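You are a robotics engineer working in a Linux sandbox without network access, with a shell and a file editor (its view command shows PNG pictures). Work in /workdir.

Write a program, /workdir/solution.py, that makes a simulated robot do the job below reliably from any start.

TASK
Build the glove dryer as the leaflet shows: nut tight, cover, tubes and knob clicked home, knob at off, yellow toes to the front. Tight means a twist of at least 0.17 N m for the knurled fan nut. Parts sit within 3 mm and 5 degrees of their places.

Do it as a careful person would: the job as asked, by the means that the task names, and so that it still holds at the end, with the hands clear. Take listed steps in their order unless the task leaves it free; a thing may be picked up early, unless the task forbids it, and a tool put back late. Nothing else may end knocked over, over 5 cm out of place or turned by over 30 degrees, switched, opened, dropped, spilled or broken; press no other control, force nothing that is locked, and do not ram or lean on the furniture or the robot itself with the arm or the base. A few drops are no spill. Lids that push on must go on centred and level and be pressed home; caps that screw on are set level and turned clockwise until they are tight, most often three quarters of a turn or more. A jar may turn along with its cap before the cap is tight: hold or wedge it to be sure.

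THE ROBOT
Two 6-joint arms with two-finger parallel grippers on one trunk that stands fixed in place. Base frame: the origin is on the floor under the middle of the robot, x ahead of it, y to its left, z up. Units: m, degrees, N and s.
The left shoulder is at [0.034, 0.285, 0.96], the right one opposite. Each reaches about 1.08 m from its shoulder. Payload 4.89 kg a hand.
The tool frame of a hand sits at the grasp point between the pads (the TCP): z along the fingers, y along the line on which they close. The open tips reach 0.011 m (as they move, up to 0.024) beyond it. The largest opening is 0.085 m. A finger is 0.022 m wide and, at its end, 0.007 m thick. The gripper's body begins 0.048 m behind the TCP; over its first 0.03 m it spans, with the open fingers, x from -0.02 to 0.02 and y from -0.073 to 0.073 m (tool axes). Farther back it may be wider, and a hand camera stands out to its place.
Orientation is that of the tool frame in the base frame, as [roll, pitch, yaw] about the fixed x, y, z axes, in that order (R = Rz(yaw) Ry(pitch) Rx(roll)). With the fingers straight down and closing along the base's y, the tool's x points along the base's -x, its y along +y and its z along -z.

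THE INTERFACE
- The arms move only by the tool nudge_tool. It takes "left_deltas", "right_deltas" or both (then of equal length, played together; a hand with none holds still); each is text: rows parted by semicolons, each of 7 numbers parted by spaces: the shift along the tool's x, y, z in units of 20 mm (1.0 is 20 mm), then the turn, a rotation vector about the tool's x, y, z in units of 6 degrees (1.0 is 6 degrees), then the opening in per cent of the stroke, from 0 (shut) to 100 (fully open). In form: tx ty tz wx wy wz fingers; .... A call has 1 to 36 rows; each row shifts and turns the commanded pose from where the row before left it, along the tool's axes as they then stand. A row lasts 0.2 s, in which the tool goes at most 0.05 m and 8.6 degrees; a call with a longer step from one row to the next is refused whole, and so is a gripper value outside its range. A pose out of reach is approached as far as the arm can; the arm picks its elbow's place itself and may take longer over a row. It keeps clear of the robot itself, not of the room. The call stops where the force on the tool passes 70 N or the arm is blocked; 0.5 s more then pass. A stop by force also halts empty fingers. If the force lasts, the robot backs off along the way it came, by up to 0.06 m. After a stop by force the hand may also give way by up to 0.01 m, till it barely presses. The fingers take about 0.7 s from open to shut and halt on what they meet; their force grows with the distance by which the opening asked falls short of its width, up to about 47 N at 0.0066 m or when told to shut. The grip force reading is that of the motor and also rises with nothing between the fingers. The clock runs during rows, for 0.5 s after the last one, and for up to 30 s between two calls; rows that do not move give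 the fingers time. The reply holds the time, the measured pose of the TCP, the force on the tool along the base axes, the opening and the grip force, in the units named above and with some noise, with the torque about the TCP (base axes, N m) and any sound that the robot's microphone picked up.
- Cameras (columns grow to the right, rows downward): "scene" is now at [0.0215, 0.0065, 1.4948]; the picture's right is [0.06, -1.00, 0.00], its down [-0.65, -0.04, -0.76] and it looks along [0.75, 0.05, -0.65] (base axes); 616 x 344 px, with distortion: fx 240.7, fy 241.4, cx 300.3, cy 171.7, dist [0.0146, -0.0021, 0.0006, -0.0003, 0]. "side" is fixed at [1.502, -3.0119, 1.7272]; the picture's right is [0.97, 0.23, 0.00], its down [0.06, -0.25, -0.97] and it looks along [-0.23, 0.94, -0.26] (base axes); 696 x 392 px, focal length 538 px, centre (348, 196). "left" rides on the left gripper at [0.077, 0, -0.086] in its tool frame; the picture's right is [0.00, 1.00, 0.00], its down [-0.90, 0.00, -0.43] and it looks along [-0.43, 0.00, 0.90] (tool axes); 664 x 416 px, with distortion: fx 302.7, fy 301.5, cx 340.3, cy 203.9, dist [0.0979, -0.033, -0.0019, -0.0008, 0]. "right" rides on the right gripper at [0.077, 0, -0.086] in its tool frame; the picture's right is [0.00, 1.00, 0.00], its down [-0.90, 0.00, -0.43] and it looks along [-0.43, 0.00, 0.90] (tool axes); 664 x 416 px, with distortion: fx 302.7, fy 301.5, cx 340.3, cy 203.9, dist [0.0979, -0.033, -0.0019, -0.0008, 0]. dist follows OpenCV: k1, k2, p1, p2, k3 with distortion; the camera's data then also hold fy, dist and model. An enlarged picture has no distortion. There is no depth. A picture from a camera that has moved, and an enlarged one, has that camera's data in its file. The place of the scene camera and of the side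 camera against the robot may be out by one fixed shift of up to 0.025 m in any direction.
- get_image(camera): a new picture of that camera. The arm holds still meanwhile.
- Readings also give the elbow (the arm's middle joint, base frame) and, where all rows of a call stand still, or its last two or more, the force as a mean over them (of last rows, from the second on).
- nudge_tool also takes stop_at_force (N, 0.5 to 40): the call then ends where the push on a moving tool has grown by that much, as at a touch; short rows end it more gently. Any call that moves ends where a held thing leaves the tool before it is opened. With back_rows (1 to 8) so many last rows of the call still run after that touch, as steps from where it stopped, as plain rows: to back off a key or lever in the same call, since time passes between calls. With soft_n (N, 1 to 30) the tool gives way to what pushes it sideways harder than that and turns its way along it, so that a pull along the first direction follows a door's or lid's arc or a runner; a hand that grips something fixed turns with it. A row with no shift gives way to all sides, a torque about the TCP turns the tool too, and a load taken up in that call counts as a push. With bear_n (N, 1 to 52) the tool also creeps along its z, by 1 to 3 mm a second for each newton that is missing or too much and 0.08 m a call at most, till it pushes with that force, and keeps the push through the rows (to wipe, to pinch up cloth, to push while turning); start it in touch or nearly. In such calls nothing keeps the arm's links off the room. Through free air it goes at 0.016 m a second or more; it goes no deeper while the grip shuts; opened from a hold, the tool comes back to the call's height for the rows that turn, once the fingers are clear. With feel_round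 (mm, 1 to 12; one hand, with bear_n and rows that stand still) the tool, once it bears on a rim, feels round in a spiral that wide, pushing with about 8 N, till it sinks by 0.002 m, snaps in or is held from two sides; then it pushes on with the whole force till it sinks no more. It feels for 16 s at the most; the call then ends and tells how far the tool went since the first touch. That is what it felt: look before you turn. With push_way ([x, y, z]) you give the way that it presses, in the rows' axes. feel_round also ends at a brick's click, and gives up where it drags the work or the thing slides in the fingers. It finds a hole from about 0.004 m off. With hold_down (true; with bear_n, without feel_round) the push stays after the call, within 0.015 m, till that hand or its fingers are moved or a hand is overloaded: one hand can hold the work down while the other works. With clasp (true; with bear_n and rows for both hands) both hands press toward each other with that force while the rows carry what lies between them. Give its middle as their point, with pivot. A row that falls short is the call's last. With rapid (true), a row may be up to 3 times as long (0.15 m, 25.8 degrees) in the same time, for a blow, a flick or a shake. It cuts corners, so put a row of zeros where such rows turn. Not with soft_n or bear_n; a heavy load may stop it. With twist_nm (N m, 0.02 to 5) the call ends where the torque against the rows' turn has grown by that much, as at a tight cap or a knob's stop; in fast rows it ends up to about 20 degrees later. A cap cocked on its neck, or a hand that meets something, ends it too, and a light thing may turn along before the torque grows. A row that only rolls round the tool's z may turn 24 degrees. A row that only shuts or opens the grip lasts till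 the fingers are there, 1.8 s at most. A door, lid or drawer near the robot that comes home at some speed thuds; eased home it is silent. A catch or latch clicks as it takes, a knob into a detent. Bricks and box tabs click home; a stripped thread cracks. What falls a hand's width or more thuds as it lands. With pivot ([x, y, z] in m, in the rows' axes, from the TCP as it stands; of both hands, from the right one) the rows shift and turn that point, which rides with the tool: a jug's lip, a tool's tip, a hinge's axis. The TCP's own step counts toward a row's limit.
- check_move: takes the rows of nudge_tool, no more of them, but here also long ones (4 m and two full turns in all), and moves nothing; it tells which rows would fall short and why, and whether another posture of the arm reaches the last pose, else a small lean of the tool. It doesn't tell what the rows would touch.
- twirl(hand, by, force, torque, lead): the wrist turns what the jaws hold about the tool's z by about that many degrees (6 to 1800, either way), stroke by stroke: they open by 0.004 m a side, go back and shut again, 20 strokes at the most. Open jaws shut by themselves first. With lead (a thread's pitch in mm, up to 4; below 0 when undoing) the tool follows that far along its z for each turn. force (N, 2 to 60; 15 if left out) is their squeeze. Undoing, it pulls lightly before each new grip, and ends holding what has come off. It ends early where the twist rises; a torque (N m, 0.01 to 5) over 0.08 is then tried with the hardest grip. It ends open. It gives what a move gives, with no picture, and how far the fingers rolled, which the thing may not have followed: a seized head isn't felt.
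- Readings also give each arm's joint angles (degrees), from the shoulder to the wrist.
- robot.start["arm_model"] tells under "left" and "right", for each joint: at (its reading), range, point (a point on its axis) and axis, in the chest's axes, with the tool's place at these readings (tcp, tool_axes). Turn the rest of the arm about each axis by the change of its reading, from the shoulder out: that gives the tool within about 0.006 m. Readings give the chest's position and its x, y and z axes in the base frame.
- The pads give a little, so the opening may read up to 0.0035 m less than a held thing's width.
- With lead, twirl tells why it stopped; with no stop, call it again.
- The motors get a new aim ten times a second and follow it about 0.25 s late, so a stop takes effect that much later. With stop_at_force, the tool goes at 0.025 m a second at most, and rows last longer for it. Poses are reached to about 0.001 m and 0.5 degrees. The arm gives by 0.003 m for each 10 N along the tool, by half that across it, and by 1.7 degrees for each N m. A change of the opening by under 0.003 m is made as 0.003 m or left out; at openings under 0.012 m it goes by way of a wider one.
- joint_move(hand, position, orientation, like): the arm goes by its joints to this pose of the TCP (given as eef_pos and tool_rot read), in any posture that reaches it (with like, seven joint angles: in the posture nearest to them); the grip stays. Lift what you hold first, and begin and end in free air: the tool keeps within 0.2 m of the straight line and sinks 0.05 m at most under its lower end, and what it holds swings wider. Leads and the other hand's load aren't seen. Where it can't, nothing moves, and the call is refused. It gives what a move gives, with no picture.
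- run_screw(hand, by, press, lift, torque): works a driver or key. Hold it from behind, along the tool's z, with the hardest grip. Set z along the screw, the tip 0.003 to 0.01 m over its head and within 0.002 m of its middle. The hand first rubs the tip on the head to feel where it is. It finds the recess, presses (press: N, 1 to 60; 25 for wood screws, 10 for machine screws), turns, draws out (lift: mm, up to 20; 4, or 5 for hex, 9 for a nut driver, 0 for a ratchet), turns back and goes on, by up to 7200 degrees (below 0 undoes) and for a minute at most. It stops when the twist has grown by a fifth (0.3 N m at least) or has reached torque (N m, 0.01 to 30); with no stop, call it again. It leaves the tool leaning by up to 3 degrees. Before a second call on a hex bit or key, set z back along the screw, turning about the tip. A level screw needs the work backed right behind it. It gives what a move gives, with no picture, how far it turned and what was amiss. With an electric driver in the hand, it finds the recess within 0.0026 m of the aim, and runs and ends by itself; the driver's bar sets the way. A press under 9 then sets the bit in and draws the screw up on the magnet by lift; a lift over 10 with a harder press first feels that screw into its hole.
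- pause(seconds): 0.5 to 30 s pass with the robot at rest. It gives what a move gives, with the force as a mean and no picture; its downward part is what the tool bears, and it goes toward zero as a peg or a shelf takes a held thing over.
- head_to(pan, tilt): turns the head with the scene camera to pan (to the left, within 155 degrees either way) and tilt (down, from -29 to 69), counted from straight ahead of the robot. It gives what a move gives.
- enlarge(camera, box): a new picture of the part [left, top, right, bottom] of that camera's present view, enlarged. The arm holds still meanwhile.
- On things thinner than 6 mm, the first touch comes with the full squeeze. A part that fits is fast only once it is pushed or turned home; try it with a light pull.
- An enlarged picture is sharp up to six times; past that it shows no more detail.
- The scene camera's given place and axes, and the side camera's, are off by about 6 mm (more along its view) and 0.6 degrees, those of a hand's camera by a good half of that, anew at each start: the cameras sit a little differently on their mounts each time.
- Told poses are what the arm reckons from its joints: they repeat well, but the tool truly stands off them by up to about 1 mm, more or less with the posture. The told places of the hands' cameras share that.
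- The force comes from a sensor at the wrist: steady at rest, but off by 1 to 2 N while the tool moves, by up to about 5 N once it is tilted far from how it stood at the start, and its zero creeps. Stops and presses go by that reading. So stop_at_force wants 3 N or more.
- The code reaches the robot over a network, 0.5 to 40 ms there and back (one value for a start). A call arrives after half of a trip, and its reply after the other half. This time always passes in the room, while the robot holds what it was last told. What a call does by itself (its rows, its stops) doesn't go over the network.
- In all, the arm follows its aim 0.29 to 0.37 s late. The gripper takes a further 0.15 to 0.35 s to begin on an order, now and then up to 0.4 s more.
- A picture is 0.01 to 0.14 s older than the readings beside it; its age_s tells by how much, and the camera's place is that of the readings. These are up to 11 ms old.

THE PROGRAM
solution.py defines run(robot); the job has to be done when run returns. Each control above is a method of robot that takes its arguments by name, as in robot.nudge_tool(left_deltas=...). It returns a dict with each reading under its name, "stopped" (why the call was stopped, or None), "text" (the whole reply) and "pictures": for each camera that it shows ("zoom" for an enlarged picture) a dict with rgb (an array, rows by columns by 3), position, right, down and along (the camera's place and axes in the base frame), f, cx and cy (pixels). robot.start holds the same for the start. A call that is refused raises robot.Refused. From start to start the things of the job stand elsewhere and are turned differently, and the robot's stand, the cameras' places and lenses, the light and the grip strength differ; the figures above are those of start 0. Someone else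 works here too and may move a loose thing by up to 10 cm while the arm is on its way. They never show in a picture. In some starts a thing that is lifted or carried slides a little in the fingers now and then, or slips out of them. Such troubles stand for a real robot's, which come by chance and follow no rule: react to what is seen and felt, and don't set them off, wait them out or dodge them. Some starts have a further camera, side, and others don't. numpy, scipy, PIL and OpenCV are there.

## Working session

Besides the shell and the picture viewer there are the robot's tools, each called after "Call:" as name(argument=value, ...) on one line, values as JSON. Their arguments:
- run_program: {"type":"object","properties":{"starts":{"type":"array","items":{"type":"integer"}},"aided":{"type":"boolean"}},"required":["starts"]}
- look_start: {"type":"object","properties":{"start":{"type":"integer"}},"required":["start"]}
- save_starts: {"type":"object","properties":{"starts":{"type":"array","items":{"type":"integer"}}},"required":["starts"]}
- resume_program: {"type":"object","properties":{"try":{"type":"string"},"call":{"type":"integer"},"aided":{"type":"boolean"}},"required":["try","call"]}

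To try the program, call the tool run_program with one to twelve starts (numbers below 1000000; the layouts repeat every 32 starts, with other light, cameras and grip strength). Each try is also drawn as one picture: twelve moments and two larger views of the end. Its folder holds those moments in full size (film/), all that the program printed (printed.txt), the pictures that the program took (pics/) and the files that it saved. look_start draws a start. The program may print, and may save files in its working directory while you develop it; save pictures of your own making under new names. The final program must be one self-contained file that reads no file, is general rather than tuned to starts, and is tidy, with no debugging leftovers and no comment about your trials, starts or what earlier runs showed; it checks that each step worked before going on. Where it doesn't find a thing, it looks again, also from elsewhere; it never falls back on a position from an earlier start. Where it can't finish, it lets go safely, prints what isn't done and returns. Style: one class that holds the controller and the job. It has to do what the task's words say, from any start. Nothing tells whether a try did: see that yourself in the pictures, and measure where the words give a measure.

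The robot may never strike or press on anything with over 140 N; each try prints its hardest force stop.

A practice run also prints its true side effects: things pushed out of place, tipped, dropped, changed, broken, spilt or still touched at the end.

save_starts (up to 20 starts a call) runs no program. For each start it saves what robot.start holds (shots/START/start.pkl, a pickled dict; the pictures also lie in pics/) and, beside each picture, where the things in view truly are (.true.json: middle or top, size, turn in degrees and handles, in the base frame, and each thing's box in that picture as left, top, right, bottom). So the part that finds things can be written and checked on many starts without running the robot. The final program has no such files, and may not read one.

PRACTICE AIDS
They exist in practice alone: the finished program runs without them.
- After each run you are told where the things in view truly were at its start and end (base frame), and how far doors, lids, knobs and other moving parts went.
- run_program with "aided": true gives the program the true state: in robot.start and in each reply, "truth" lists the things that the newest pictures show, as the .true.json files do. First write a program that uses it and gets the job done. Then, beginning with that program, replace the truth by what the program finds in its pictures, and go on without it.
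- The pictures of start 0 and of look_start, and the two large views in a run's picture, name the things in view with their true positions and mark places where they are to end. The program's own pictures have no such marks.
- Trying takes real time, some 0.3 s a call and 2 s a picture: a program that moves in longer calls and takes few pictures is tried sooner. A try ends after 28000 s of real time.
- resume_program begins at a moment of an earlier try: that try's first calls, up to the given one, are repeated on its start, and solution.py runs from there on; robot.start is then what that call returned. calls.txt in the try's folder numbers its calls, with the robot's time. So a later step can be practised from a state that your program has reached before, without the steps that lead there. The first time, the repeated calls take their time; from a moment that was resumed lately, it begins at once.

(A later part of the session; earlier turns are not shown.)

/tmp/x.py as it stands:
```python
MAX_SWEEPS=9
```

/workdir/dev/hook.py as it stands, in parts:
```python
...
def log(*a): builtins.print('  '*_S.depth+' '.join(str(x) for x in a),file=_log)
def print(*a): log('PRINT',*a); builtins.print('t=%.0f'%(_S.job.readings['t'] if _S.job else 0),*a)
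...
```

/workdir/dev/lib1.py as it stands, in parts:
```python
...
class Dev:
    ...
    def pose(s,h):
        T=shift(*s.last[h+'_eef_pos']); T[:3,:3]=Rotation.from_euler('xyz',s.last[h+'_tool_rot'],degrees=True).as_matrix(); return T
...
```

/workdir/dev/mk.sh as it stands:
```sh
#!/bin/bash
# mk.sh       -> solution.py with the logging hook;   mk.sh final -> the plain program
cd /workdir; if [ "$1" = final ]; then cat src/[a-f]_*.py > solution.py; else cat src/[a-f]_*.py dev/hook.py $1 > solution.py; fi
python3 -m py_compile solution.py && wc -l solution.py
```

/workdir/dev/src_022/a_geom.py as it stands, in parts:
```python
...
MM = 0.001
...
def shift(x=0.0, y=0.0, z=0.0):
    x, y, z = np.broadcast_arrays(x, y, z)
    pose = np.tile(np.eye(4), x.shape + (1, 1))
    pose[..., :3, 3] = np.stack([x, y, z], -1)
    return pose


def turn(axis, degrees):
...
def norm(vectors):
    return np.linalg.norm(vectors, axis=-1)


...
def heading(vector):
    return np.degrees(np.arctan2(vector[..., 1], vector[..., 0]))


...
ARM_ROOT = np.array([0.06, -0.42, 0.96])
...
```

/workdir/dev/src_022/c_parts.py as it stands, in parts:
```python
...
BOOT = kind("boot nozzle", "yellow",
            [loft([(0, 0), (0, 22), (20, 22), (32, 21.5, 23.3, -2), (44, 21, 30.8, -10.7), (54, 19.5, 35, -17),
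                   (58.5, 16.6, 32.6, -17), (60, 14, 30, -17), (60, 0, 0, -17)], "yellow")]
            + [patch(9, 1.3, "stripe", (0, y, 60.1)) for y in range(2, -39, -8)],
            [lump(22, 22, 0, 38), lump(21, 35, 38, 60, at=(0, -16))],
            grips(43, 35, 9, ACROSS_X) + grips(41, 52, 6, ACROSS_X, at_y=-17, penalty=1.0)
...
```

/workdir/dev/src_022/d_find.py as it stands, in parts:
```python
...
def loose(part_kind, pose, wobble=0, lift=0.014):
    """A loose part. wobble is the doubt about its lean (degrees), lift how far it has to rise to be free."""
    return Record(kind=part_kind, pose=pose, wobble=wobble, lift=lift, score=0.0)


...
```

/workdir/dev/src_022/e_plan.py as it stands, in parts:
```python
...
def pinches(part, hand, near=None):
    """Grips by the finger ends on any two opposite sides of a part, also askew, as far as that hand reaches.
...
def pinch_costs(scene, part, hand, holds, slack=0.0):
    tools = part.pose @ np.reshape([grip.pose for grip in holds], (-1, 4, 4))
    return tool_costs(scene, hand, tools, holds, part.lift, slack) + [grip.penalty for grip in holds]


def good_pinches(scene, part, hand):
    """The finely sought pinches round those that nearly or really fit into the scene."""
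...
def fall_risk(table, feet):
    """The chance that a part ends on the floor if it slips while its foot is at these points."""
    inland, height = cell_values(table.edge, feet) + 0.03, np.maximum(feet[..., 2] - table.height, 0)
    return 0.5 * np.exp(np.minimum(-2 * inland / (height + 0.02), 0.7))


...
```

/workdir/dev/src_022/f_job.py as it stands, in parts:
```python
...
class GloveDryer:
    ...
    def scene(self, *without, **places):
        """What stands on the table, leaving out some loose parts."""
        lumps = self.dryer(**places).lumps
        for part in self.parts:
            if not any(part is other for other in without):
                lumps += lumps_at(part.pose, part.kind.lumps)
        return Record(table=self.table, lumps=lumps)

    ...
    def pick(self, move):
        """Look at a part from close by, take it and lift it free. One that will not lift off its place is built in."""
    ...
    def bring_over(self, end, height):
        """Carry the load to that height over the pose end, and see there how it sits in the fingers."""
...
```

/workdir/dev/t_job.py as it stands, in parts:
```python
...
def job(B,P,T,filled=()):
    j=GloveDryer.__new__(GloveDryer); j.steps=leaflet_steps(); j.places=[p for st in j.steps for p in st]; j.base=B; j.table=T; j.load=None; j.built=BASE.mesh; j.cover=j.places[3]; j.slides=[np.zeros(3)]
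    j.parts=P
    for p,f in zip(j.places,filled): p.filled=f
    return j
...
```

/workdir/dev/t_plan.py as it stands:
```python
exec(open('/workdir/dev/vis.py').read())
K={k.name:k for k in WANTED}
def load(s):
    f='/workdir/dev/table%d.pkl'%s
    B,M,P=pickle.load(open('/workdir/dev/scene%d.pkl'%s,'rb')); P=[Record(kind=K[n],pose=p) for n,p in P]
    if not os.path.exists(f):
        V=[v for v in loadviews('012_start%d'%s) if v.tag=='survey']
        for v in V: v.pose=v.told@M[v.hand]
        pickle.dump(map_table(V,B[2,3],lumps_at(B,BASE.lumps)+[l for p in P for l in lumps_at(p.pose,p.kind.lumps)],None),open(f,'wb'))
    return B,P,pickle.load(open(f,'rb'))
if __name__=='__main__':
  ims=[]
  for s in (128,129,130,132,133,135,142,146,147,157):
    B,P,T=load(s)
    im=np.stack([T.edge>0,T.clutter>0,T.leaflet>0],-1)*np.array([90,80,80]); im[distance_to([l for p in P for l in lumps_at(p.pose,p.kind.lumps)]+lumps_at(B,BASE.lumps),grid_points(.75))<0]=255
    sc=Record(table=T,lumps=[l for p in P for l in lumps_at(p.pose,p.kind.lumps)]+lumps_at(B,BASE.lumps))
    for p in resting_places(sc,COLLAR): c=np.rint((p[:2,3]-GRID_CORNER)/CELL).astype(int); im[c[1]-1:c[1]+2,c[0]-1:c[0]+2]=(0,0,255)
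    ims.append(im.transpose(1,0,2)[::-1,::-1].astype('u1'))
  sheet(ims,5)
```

View /workdir/runs/023_start1299/film.png

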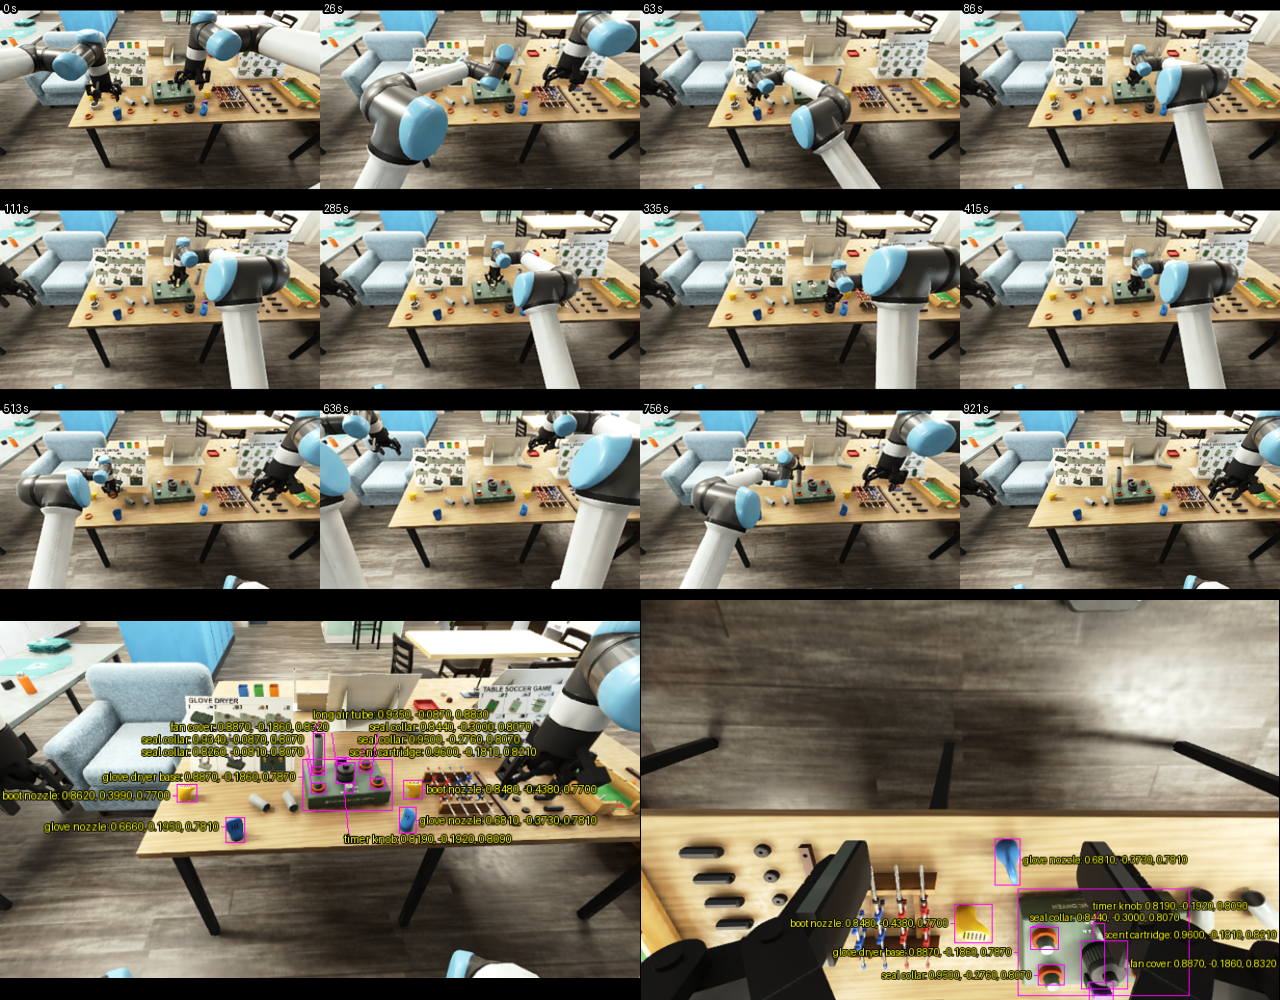

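```bash
cd /workdir && ls runs/023_start1299/film && python3 - <<'EOF'
import cv2,glob,numpy as np
fs=sorted(glob.glob('/workdir/runs/023_start1299/film/*.png'))
ims=[cv2.imread(fs[k]) for k in (7,11)]; print(ims[0].shape)
h,w=ims[0].shape[:2]
cv2.imwrite('/tmp/a.png',np.hstack([cv2.resize(i[int(h*.12):int(h*.62),int(w*.4):int(w*.8)],None,fx=2.5*616/w,fy=2.5*616/w,interpolation=cv2.INTER_CUBIC) for i in ims]))
EOF
```

```text
00_0s.png
01_26s.png
02_63s.png
03_86s.png
04_111s.png
05_285s.png
06_335s.png
07_415s.png
08_513s.png
09_636s.png
10_756s.png
11_921s.png
(400, 640, 3)
```

View /tmp/a.png

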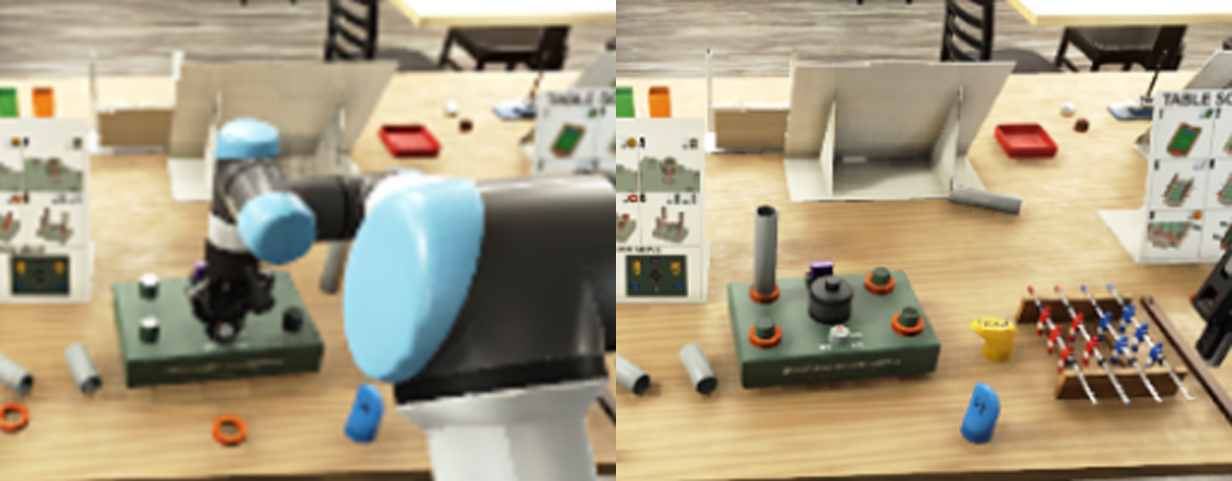

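```bash
cd /workdir && python3 dev/falls.py | cut -c1-130
```

```text
016_start131 collar       at 0.92 -0.08 up  96 l0 - -> GONE/same
016_start131 collar       at 0.82 -0.06 up 126 l0 - -> GONE/same
016_start157 collar       at 0.72 0.08 up  45 l0 - -> GONE/same
017_start136 collar       at 0.80 0.08 up  14 l0 - -> ['(0.74 0.08 0.740 l0) 58mm']
017_start150 fan nut      at 0.67 -0.00 up 120 l0 L -> ['(0.68 0.00 0.739 l0) 13mm']
017_start151 collar       at 0.79 0.04 up  14 l0 - -> ['(0.73 0.12 0.739 l0) 100mm', '(0.73 0.45 0.739 l0) 420mm']
017_start155 collar       at 0.66 0.14 up  13 l0 - -> ['(0.70 0.05 0.740 l0) 104mm']
018_start140 collar       at 0.71 0.32 up  14 l0 - -> ['(0.72 0.38 0.739 l0) 70mm']
018_start141 cover        at 0.75 -0.22 up 171 l0 L -> ['(0.66 -0.38 0.800 l177) 180mm']
018_start141 cover        at 0.64 0.09 up  86 l0 - -> GONE/same
018_start151 filter       at 0.77 -0.13 up 152 l0 L -> ['(0.74 -0.06 0.739 l0) 76mm']
018_start151 short tube   at 0.74 -0.08 up 188 l90 L -> ['(0.63 -0.02 0.757 l90) 121mm']
018_start154 filter       at 0.86 -0.07 up 160 l0 - -> ['(0.99 0.49 0.739 l0) 572mm']
019_start177 collar       at 0.80 0.22 up 146 l0 L -> ['(0.81 0.26 0.739 l0) 49mm']
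019_start180 short tube   at 0.77 0.17 up 106 l90 L -> ['(0.60 0.30 0.758 l90) 212mm']
019_start185 cover        at 0.79 -0.24 up 220 l0 L -> ['(0.74 -0.26 0.783 l179) 50mm']
019_start185 collar       at 0.77 0.03 up  89 l0 L -> ['(0.80 0.05 0.740 l0) 36mm']
019_start187 collar       at 0.97 -0.00 up  70 l0 - -> GONE/same
019_start188 fan nut      at 0.86 -0.19 up 150 l0 - -> ['(0.86 -0.19 0.821 l2) 6mm']
019_start188 fan nut      at 0.86 -0.19 up  67 l0 - -> GONE/same
019_start190 long tube    at 0.70 0.12 up 134 l90 L -> ['(0.76 0.03 0.757 l90) 115mm']
019_start190 boot nozzle  at 0.76 0.28 up 175 l0 - -> ['(0.88 0.23 0.799 l180) 133mm']
020_start192 glove nozzle at 0.72 -0.43 up 145 l0 L -> GONE/same
020_start195 fan nut      at 0.67 -0.02 up 120 l0 L -> ['(0.69 -0.07 0.739 l0) 47mm']
020_start195 cartridge    at 0.72 -0.17 up 765 l0 L -> GONE/same
020_start195 boot nozzle  at 0.79 0.16 up  72 l0 L -> ['(0.88 0.10 0.760 l88) 111mm']
020_start196 collar       at 0.73 0.08 up  96 l0 L -> ['(0.73 0.09 0.739 l0) 2mm']
020_start197 boot nozzle  at 0.94 -0.06 up 248 l0 - -> ['(0.88 0.23 0.799 l180) 299mm']
020_start198 short tube   at 0.99 -0.08 up 113 l0 L -> ['(0.87 -0.03 0.756 l90) 132mm']
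020_start203 collar       at 0.76 0.01 up 196 l0 L -> ['(0.73 0.06 0.739 l0) 57mm']
020_start203 boot nozzle  at 0.85 -0.41 up 142 l0 L -> ['(0.66 -0.35 0.762 l89) 198mm']
020_start220 collar       at 0.79 -0.30 up 156 l0 - -> ['(0.80 -0.30 0.823 l17) 12mm']
021_start173 glove nozzle at 0.77 -0.07 up 188 l0 L -> ['(0.67 -0.09 0.766 l104) 107mm']
021_start224 filter       at 0.77 0.05 up  77 l0 - -> ['(0.74 0.38 0.740 l0) 332mm']
023_start129 long tube    at 0.90 -0.30 up 120 l0 L -> GONE/same
023_start130 cartridge    at 0.70 -0.22 up 786 l0 L -> ['(0.70 -0.26 0.740 l0) 39mm']
023_start130 collar       at 0.70 -0.06 up  86 l0 L -> ['(0.71 -0.00 0.740 l0) 54mm']
```

```bash
cd /workdir && python3 - <<'EOF'
import pickle,numpy as np
s=pickle.load(open('shots/0/start.pkl','rb'))
m=s['arm_model']['right']
print({k:(v if k!='joints' else '') for k,v in m.items()} if isinstance(m,dict) else type(m))
for j in (m['joints'] if isinstance(m,dict) and 'joints' in m else m): print(j)
EOF
```

```text
{'at': [11.81, 2.4, 0.0, 93.88, 96.29, 89.97, 12.0], 'range': [[-170.0, 170.0], [-95.0, 112.0], [0.0, 0.0], [2.0, 164.0], [-66.0, 273.0], [-170.0, 170.0], [-175.0, 175.0]], 'point': [[0.06, -0.42, 0.0], [0.0318, -0.2849, 0.0], [0.0318, -0.2849, 0.0], [0.076, -0.4095, 0.4246], [0.4574, -0.3298, 0.3817], [0.4314, -0.2054, 0.3817], [0.5293, -0.1849, 0.2817]], 'axis': [[0.0, 0.0, 1.0], [-0.2047, 0.9788, 0.0], [0.0, 0.0, 0.0], [-0.2047, 0.9788, 0.0], [0.2047, -0.9788, 0.0], [-0.9788, -0.2047, 0.0], [-0.0001, 0.0005, -1.0]], 'slides': [False, False, False, False, False, False, False], 'tcp': [0.5293, -0.1848, 0.1396], 'tool_axes': [[-1.0, 0.0034, 0.0001], [0.0034, 1.0, 0.0005], [-0.0001, 0.0005, -1.0]]}
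at
range
point
axis
slides
tcp
tool_axes
```

```bash
cd /workdir; python3 - <<'EOF'
import glob,json,re,numpy as np
d='/workdir/runs/022_start1303'
fs=sorted(glob.glob(d+'/pics/*.json'),key=lambda f:int(re.findall(r'/(\d+)_',f)[-1]))
calls=[l.split() for l in open(d+'/calls.txt')]
en=[c for c in calls if c[3]=='enlarge']
z=[f for f in fs if not f.split('/')[-1].startswith('000_')]
print(len(en),len(z),z[0],z[-1])
prev=None; out=[]
for c,f in zip(en,z):
    j=json.load(open(f)); R=np.array([j['right'],j['down'],j['along']]).T
    # tool point from the camera mount
    tcp=np.array(j['position'])+R@np.array([0,.9*.077-.43*.086,.43*.077+.9*.086])
    surv=abs(tcp[2]-1.12)<.02
    if surv and prev: continue
    prev=surv
    out.append('%s t%s %s %s'%(f.split('/')[-1][:-5],c[1],'SURVEY' if surv else '',tcp.round(2)))
k=[i for i,o in enumerate(out) if 'SURVEY' in o]
for i in k[1:5]: print(' | '.join(out[i-3:i+1]))
EOF
sed -n '58,85p' runs/022_start1303/calls.txt | tr '\n' ';'
```

```text
1248 1248 /workdir/runs/022_start1303/pics/002_zoom.json /workdir/runs/022_start1303/pics/1921_zoom.json
065_zoom t42.2  [ 0.79 -0.27  1.  ] | 067_zoom t45.1  [ 0.87 -0.23  1.04] | 070_zoom t68.0  [ 1.05 -0.24  0.84] | 085_zoom t92.2 SURVEY [0.5  0.18 1.12]
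494_zoom t821.4  [ 0.82 -0.06  0.93] | 505_zoom t840.8  [ 0.81 -0.06  0.94] | 508_zoom t845.1  [0.92 0.21 0.83] | 518_zoom t861.8 SURVEY [0.5  0.18 1.12]
669_zoom t1002.1  [ 0.82 -0.07  1.  ] | 678_zoom t1017.1  [ 0.82 -0.07  1.01] | 681_zoom t1022.1  [0.77 0.21 0.87] | 691_zoom t1044.4 SURVEY [0.5  0.18 1.12]
58 42.2 s nudge_tool;59 42.2 s enlarge;60 45.1 s nudge_tool;61 45.1 s enlarge;62 68.0 s nudge_tool;63 68.0 s enlarge;64 68.9 s nudge_tool;65 71.0 s nudge_tool;66 72.9 s nudge_tool;67 74.3 s nudge_tool;68 79.0 s nudge_tool;69 81.7 s nudge_tool;70 84.0 s nudge_tool;71 84.9 s nudge_tool;72 87.6 s nudge_tool;73 90.1 s nudge_tool;74 92.2 s nudge_tool;75 92.2 s enlarge;76 92.2 s enlarge;77 92.2 s enlarge;78 92.2 s enlarge;79 94.0 s nudge_tool;80 94.0 s enlarge;81 94.0 s enlarge;82 94.0 s enlarge;83 94.0 s enlarge;84 95.7 s nudge_tool;85 95.7 s enlarge;
```

```bash
cd /workdir && sed -n '56,135p' runs/023_start1303/log.txt | grep -v "^  *\[" | cut -c1-250 | head -40
```

```text
next_move([[fan <0.0000 0.0000 0.0650 l0 h0>]]) = MOVE(boot nozzle right <1.1077 -0.2255 0.7397 l0 h-117> tool<1.0896 -0.2190 0.7950 l141 h28> w53 -> <0.6840 -0.2360 0.7397 l0 h3> tool<0.6874 -0.2549 0.7950 l141 h148> cost 12.4 table) cpu 1.8
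pick(MOVE(boot nozzle right <1.1077 -0.2255 0.7397 l0 h-117> tool<1.0896 -0.2190 0.7950 l141 h28> w53 -> <0.6840 -0.2360 0.7397 l0 h3> tool<0.6874 -0.2549 0.7950 l141 h148> cost 12.4 table))
  park(left)
  plan_route() = route(room 31 cost 0.56 ) 
  #62 t63  R14 <1.0518 -0.2255 0.8418 l141 h28> w75.1/75.0 g0 F[ 1 -1  1]  
  look_at_part(right, [boot nozzle <1.1077 -0.2255 0.7397 l0 h-117>])
    see [view44] fit(sup 0.03 match 0.03 seen 130 vals [ 1.6  2.3  0.  -0.  -0.   4.7  0.5])
    see [view44] fit(sup 0.06 match 0.03 seen 136 vals [-0.3  1.7  0.  -0.  -0.   2.6  0.3])
PRINT trying again, as the boot nozzle is not where it was seen
free_hands()
  #64 t66  R5 <1.0217 -0.2322 0.8795 l141 h28> w75.1/75.0 g0 F[ 1 -1  0] {'stop_at_force': 15} 
survey()
  park(left)
  park(right)
    plan_route() = route(room 57 cost 1.09 ) 
    #65 t71  R22 <0.4200 -0.4489 1.1198 l180 h180> w75.1/75.0 g0 F[ 0 -2  1]  
  #66 t74  L7 <0.4994 0.1795 1.1194 l180 h179> w85.3/85.0 g0 F[0 0 0] R7 <0.5001 -0.1786 1.1195 l180 h-179> w85.3/85.0 g0 F[ 0 -1  0]  
  #71 t75  L5 <0.6599 0.1801 1.1198 l180 h-146> w85.3/85.0 g0 F[-1  0  0] R5 <0.6603 -0.1802 1.1196 l180 h146> w85.3/85.0 g0 F[ 1 -1  1]  
  #76 t77  L5 <0.7799 0.1796 1.1204 l175 h174> w85.3/85.0 g0 F[ 0  0 -1] R5 <0.7799 -0.1797 1.1201 l175 h-174> w85.3/85.0 g0 F[ 0 -1  1]  
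  #81 t79  L4 <0.8301 0.1998 1.1197 l158 h-166> w85.3/85.0 g0 F[-1 -1  0] R4 <0.8301 -0.2003 1.1202 l158 h166> w85.3/85.0 g0 F[ 0 -1  1]  
  #86 t80  L5 <0.8299 0.4199 1.1206 l162 h174> w85.3/85.0 g0 F[1 0 0] R5 <0.8301 -0.4206 1.1195 l162 h-174> w85.3/85.0 g0 F[0 0 1]  
  #91 t82  L6 <0.7399 0.4401 1.1199 l180 h-146> w85.3/85.0 g0 F[ 0 -1 -1] R6 <0.7399 -0.4401 1.1197 l180 h146> w85.3/85.0 g0 F[ 0 -1  0]  
  #96 t84  L6 <0.6197 0.4398 1.1199 l180 h169> w85.3/85.0 g0 F[ 0  0 -1] R6 <0.6200 -0.4394 1.1190 l180 h-169> w85.3/85.0 g0 F[ 0 -1  0]  
  #101 t86  L5 <0.4798 0.4192 1.1198 l180 h-151> w85.3/85.0 g0 F[0 0 0] R5 <0.4797 -0.4195 1.1200 l180 h151> w85.3/85.0 g0 F[ 0 -1  0]  
  take_stock([32])
    base [8] fit(sup 0.64 match 0.70 seen 3354 vals [ 0.2  0.  -0.  -0.  -0.   0.  -0. ]) est-true [ 0.4 -0.7 -0.3] yaw -0.0
  base <0.8704 -0.1757 0.7397 l0 h-90> est-true [ 0.4 -0.7 -0.3] yaw -0.0 parts 18 of 18
next_move([[fan <0.0000 0.0000 0.0650 l0 h0>]]) = MOVE(fan right <0.6586 0.0440 0.7397 l0 h30> tool<0.6586 0.0440 0.7641 l180 h-150> w42 -> <0.8704 -0.1757 0.8047 l0 h15> tool<0.8704 -0.1757 0.8291 l180 h-165> cost 2.5 site) cpu 1.1
pick(MOVE(fan right <0.6586 0.0440 0.7397 l0 h30> tool<0.6586 0.0440 0.7641 l180 h-150> w42 -> <0.8704 -0.1757 0.8047 l0 h15> tool<0.8704 -0.1757 0.8291 l180 h-165> cost 2.5 site))
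  park(left)
  plan_route() = route(room 52 cost 0.68 ) 
  #106 t103  R13 <0.6577 0.0442 0.8228 l180 h-150> w56.3/56.0 g0 F[ 0 -1  1]  
  look_at_part(right, [fan <0.6586 0.0440 0.7397 l0 h30>])
    see [view77] fit(sup 0.84 match 1.00 seen 158 vals [ 0.3  1.5  0.   0.  -0.  -0.   1.1])
    now [fan <0.6589 0.0454 0.7397 l0 h30>] est-true [ 0.9  0.4 -0.3] yaw 0.0
  #108 t104  R1 <0.6584 0.0459 0.7818 l180 h-150> w56.3/56.0 g0 F[ 0 -1  1]  
  #109 t106  R4 <0.6586 0.0455 0.7636 l180 h-150> w56.3/56.0 g0 F[ 0 -1  1] {'stop_at_force': 6} 
  #110 t108  R3 <0.6586 0.0456 0.7638 l180 h-150> w41.5/0.0 g47 F[ 0 -1  2]  
  #111 t109  R5 <0.6583 0.0454 0.7774 l180 h-150> w41.5/0.0 g46 F[ 0 -1  0] {'stop_at_force': 8} 
install([fan <0.0000 0.0000 0.0650 l0 h0>], <0.8704 -0.1757 0.8047 l0 h15>)
```

```bash
cd /workdir && cat dev/t_route.py | cut -c1-260; sed -n 25,45p dev/t_job.py | cut -c1-260
```

```text
exec(open('/workdir/dev/t_job.py').read().rsplit("if __name__",1)[0])
new_route=plan_route; ns=dict(globals()); src=open('/workdir/dev/src_020/e_plan.py').read()
exec(src[src.index('def plan_route('):src.index('def outer_points(')],ns); old_route=ns['plan_route']
ST=[]
def measure(sc,hand,s,g,r,cargo):
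    ps=[s,*r.vias,g]; tot=rk=0
    for a,b in zip(ps,ps[1:]):
        if np.allclose(a,b): continue
        L=leg_length(hand,a,b); t=blend(hand,a,b,np.linspace(0,1,20)); tot+=L
        if len(cargo):
            p=apply(t,cargo); rk+=L*fall_risk(sc.table,np.c_[p[...,:2].mean(1),p[...,2].min(1)]).mean()
    return tot,rk
def plan_route(sc,hand,s,g,o,cargo):
    out=[]
    for f in (old_route,new_route):
        t=time.process_time(); r=f(sc,hand,s,g,o,cargo); out+=[*measure(sc,hand,s,g,r,cargo),r.room,time.process_time()-t,len(r.vias)]
    ST.append([len(cargo)>0]+out); r.cost=0; return r
for s in sys.argv[1:]:
    ST.clear(); dry(s,*loadany(s)); a=np.array(ST); l=a[a[:,0]>0]; e=a[a[:,0]==0]
    print('   laden len %.1f>%.1f risk %.3f>%.3f (sum %.2f>%.2f) cpu %.1f>%.1f max %.1f | empty len %.1f>%.1f cpu %.1f>%.1f  room drop %d'%(l[:,1].sum(),l[:,6].sum(),l[:,2].sum()/l[:,1].sum(),l[:,7].sum()/l[:,6].sum(),l[:,2].sum(),l[:,7].sum(),l[:,4].sum(),l[:
                out.append('\n  FAIL %s site %.1f %s\n'%(pl.kind.name,site_options(j.scene(),pl,B).costs.min(),[(apply(p.pose,[p.kind.mesh.centre])[0,:2].round(2),round(heading(p.pose[:3,2 if 80<lean(p.pose)<100 else 0])),round(options(j.scene(p),p.kind,p.pose
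                if c: j.forget(c[0])
                continue
            a,b=m.start@m.grip.pose,m.end@m.grip.pose; k=m.part.kind; back=shift(0,0,-m.grip.back); n+=1; rr=''
            sc=j.scene(m.part); ca=tool_costs(sc,m.hand,a[None],[m.grip],.014)[0]; cb=tool_costs(sc,m.hand,b[None],[m.grip],m.place.travel+.005 if m.place else .014)[0]
            if routes:
                r1=plan_route(j.scene(),m.hand,aim[m.hand],a@back,m.grip.width+PLAY,[]); cg=outer_points(k,inverse(m.grip.pose)); tr=m.place.travel if m.place else .004
                hv=raised(m.hand,b,b[2,3]+tr+.035); r2=plan_route(sc,m.hand,raised(m.hand,a,a[2,3]+.014),hv,m.grip.width,cg); r3=plan_route(sc,m.hand,hv,shift(0,0,tr+.004)@b,m.grip.width,cg)
                r4=plan_route(j.scene(m.part,filled=[m.place] if m.place else []),m.hand,b@back,as_right_arm(m.hand,PARKED),m.grip.width+PLAY,[])
                rr=''.join(' R%d:%.0f/%.1f'%(i,r.room*1e3,r.cost) for i,r in enumerate((r1,r2,r3,r4)) if r.room<.002 or r.cost>6)
                aim={h:as_right_arm(h,PARKED) for h in HANDS}; aim[m.hand]=b@back
            if not m.place or rr or max(ca,cb)>3 or m.grip.penalty>0: out.append('%s%s w%.0f %s%.0f:%.0f>%.0f:%.0f%s'%(k.name[-3:] if k is NUT else k.name[:4],'' if m.place else '~' if lean(m.end)<1 or lean(m.end)>179 else '_',m.grip.width*1e3,m.hand[0].upper(
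            j.forget(m.part)
            if m.place: m.place.filled=True
            else: j.parts.append(loose(k,m.end))
    if len(j.slides)>1: out.append('BACK %s'%bool(best_hold(j.scene(empty=j.cover),COVER,COVER.grips,[j.base@j.cover.pose],0)))
    print(s,'moves',n,'t %.0f'%(time.process_time()-t),', '.join(out),flush=True)
if __name__=='__main__':
    for s in sys.argv[1:]: dry(s,*loadany(s))
```

```bash
cd /workdir && cat > dev/t_risk.py <<'EOF'
# modelled fall risk of the carries really made in logged runs, by kind (from the logged plan_route vias and tool poses)
exec(open('/workdir/dev/vis.py').read())
import re,collections
T=collections.defaultdict(list)
for run in sys.argv[1:]:
  for d in sorted(glob.glob('/workdir/runs/%s_start*'%run)):
    table=pickle.load(open(sorted(glob.glob(d+'/v/table*.pkl'))[0],'rb'))
    L=open(d+'/log.txt').read().splitlines(); mv=None
    for l in L:
        if l.startswith('pick(MOVE'):
            k=re.match(r'pick\(MOVE\((.*?) (left|right)',l).group(1); p=np.array(re.findall(r'<([-\d.]+) ([-\d.]+) ([-\d.]+) l(\d+)',l),float)
            mv=Record(k=k+('' if 'site' in l else ' ~'),p=p,pts=[p[1,:3]],on=False,down=p[1,2]-table.height)
        elif mv and 'bring_over(' in l and not mv.on: mv.on=True
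        elif mv and mv.on and re.match(r' *#\d+',l): mv.pts.append(np.array(re.search(r'<([-\d.]+) ([-\d.]+) ([-\d.]+)',l).groups(),float))
        elif mv and mv.on and 'find_in_hand' in l:
            P=np.array(mv.pts); s=np.linspace(.05,.95,10)[:,None,None]; q=(1-s)*P[:-1]+s*P[1:]; q[...,2]-=mv.down; w=norm(np.diff(P,axis=0))
            T[mv.k].append((w.sum(),(fall_risk(table,q).mean(0)*w).sum(),(q[...,2].mean(0)*w).sum()/w.sum()-table.height)); mv=None
tot=sum(x[1] for v in T.values() for x in v)
for k,v in sorted(T.items()):
    v=np.array(v); print('%-16s n %3d len %.2f height %3.0f risk/slip %.3f share %2.0f%%'%(k,len(v),v[:,0].mean(),1e3*v[:,2].mean(),v[:,1].sum()/v[:,0].sum(),100*v[:,1].sum()/tot))
print('mean',tot/sum(x[0] for v in T.values() for x in v))
EOF
python3 dev/t_risk.py 021 023
```

```text
boot nozzle      n  21 len 0.60 height 140 risk/slip 0.063 share 20%
boot nozzle ~    n  12 len 0.47 height  53 risk/slip 0.021 share  3%
cartridge        n  12 len 0.38 height  94 risk/slip 0.027 share  3%
collar           n  49 len 0.45 height  91 risk/slip 0.029 share 16%
collar ~         n   9 len 0.50 height  45 risk/slip 0.017 share  2%
cover            n  12 len 0.31 height  93 risk/slip 0.037 share  3%
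fan              n  12 len 0.41 height  93 risk/slip 0.026 share  3%
fan nut          n  12 len 0.32 height  86 risk/slip 0.020 share  2%
filter           n  13 len 0.54 height  90 risk/slip 0.018 share  3%
glove nozzle     n  22 len 0.48 height 111 risk/slip 0.056 share 15%
glove nozzle ~   n   3 len 0.41 height  39 risk/slip 0.005 share  0%
knob             n  12 len 0.24 height  75 risk/slip 0.035 share  3%
long tube        n  23 len 0.49 height 116 risk/slip 0.048 share 13%
long tube ~      n   7 len 0.52 height  86 risk/slip 0.046 share  4%
short tube       n  23 len 0.44 height 105 risk/slip 0.040 share 10%
short tube ~     n   4 len 0.26 height  36 risk/slip 0.002 share  0%
mean 0.03651103113328499
```

```bash
cd /workdir && cat > /tmp/t1.py <<'EOF'
exec(open('/workdir/dev/t_job.py').read().rsplit("if __name__",1)[0])
run='023_start1303'; fs=sorted(glob.glob('/workdir/runs/%s/v/state*.pkl'%run)); d=pickle.load(open(fs[1],'rb'))
T=pickle.load(open('/workdir/runs/%s/v/%s'%(run,d['tablefile']),'rb')); P=[loose(K[n],p) for n,p in d['parts']]; j=job(d['base'],P,T)
b=max((p for p in P if p.kind is BOOT),key=lambda p:p.pose[0,3]); print(b.pose[:3,3],heading(b.pose[:3,0]),norm((b.pose[:3,3]-ARM_ROOT)[:2]))
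h=pinches(b,'right'); print(len(h))
bare=Record(table=T,lumps=[])
for sc,n in ((bare,'bare'),(j.scene(b),'scene')):
    c=pinch_costs(sc,b,'right',h,6*MM); g=good_pinches(sc,b,'right'); print(n,np.sort(c)[:4],len(g),np.sort(pinch_costs(sc,b,'right',g))[:4])
# reach limit for a boot at the best and at this heading
for r in np.arange(1.06,1.115,.01):
    out=[]
    for hd in range(0,360,45):
        p=loose(BOOT,shift(ARM_ROOT[0]+r*np.cos(.2),ARM_ROOT[1]+r*np.sin(.2),T.height)@turn('z',hd))
        T2=Record(**vars(T)); T2.leaflet=T.leaflet*0+1; T2.clutter=T.clutter*0+1; sc=Record(table=T2,lumps=[])
        out.append(pinch_costs(sc,p,'right',good_pinches(sc,p,'right')).min(initial=np.inf))
    print('%.2f'%r,np.round(out,0))
EOF
python3 /tmp/t1.py
```

```text
[ 1.1343 -0.1687  0.7397] -130.06784347314215 1.1032565905237266
3
bare [inf inf inf] 0 []
scene [inf inf inf] 0 []
1.06 [5. 5. 5. 5. 5. 5. 5. 5.]
1.07 [6. 6. 6. 6. 6. 6. 5. 5.]
1.08 [7. 7. 7. 7. 7. 6. 6. 6.]
1.09 [inf inf 11. 10.  9.  9.  6.  7.]
1.10 [inf inf inf inf inf inf  7.  8.]
1.11 [inf inf inf inf inf inf  9. 10.]
```

```bash
cd /workdir; dev/mk.sh /tmp/x.py
```

```text
2235 solution.py
```

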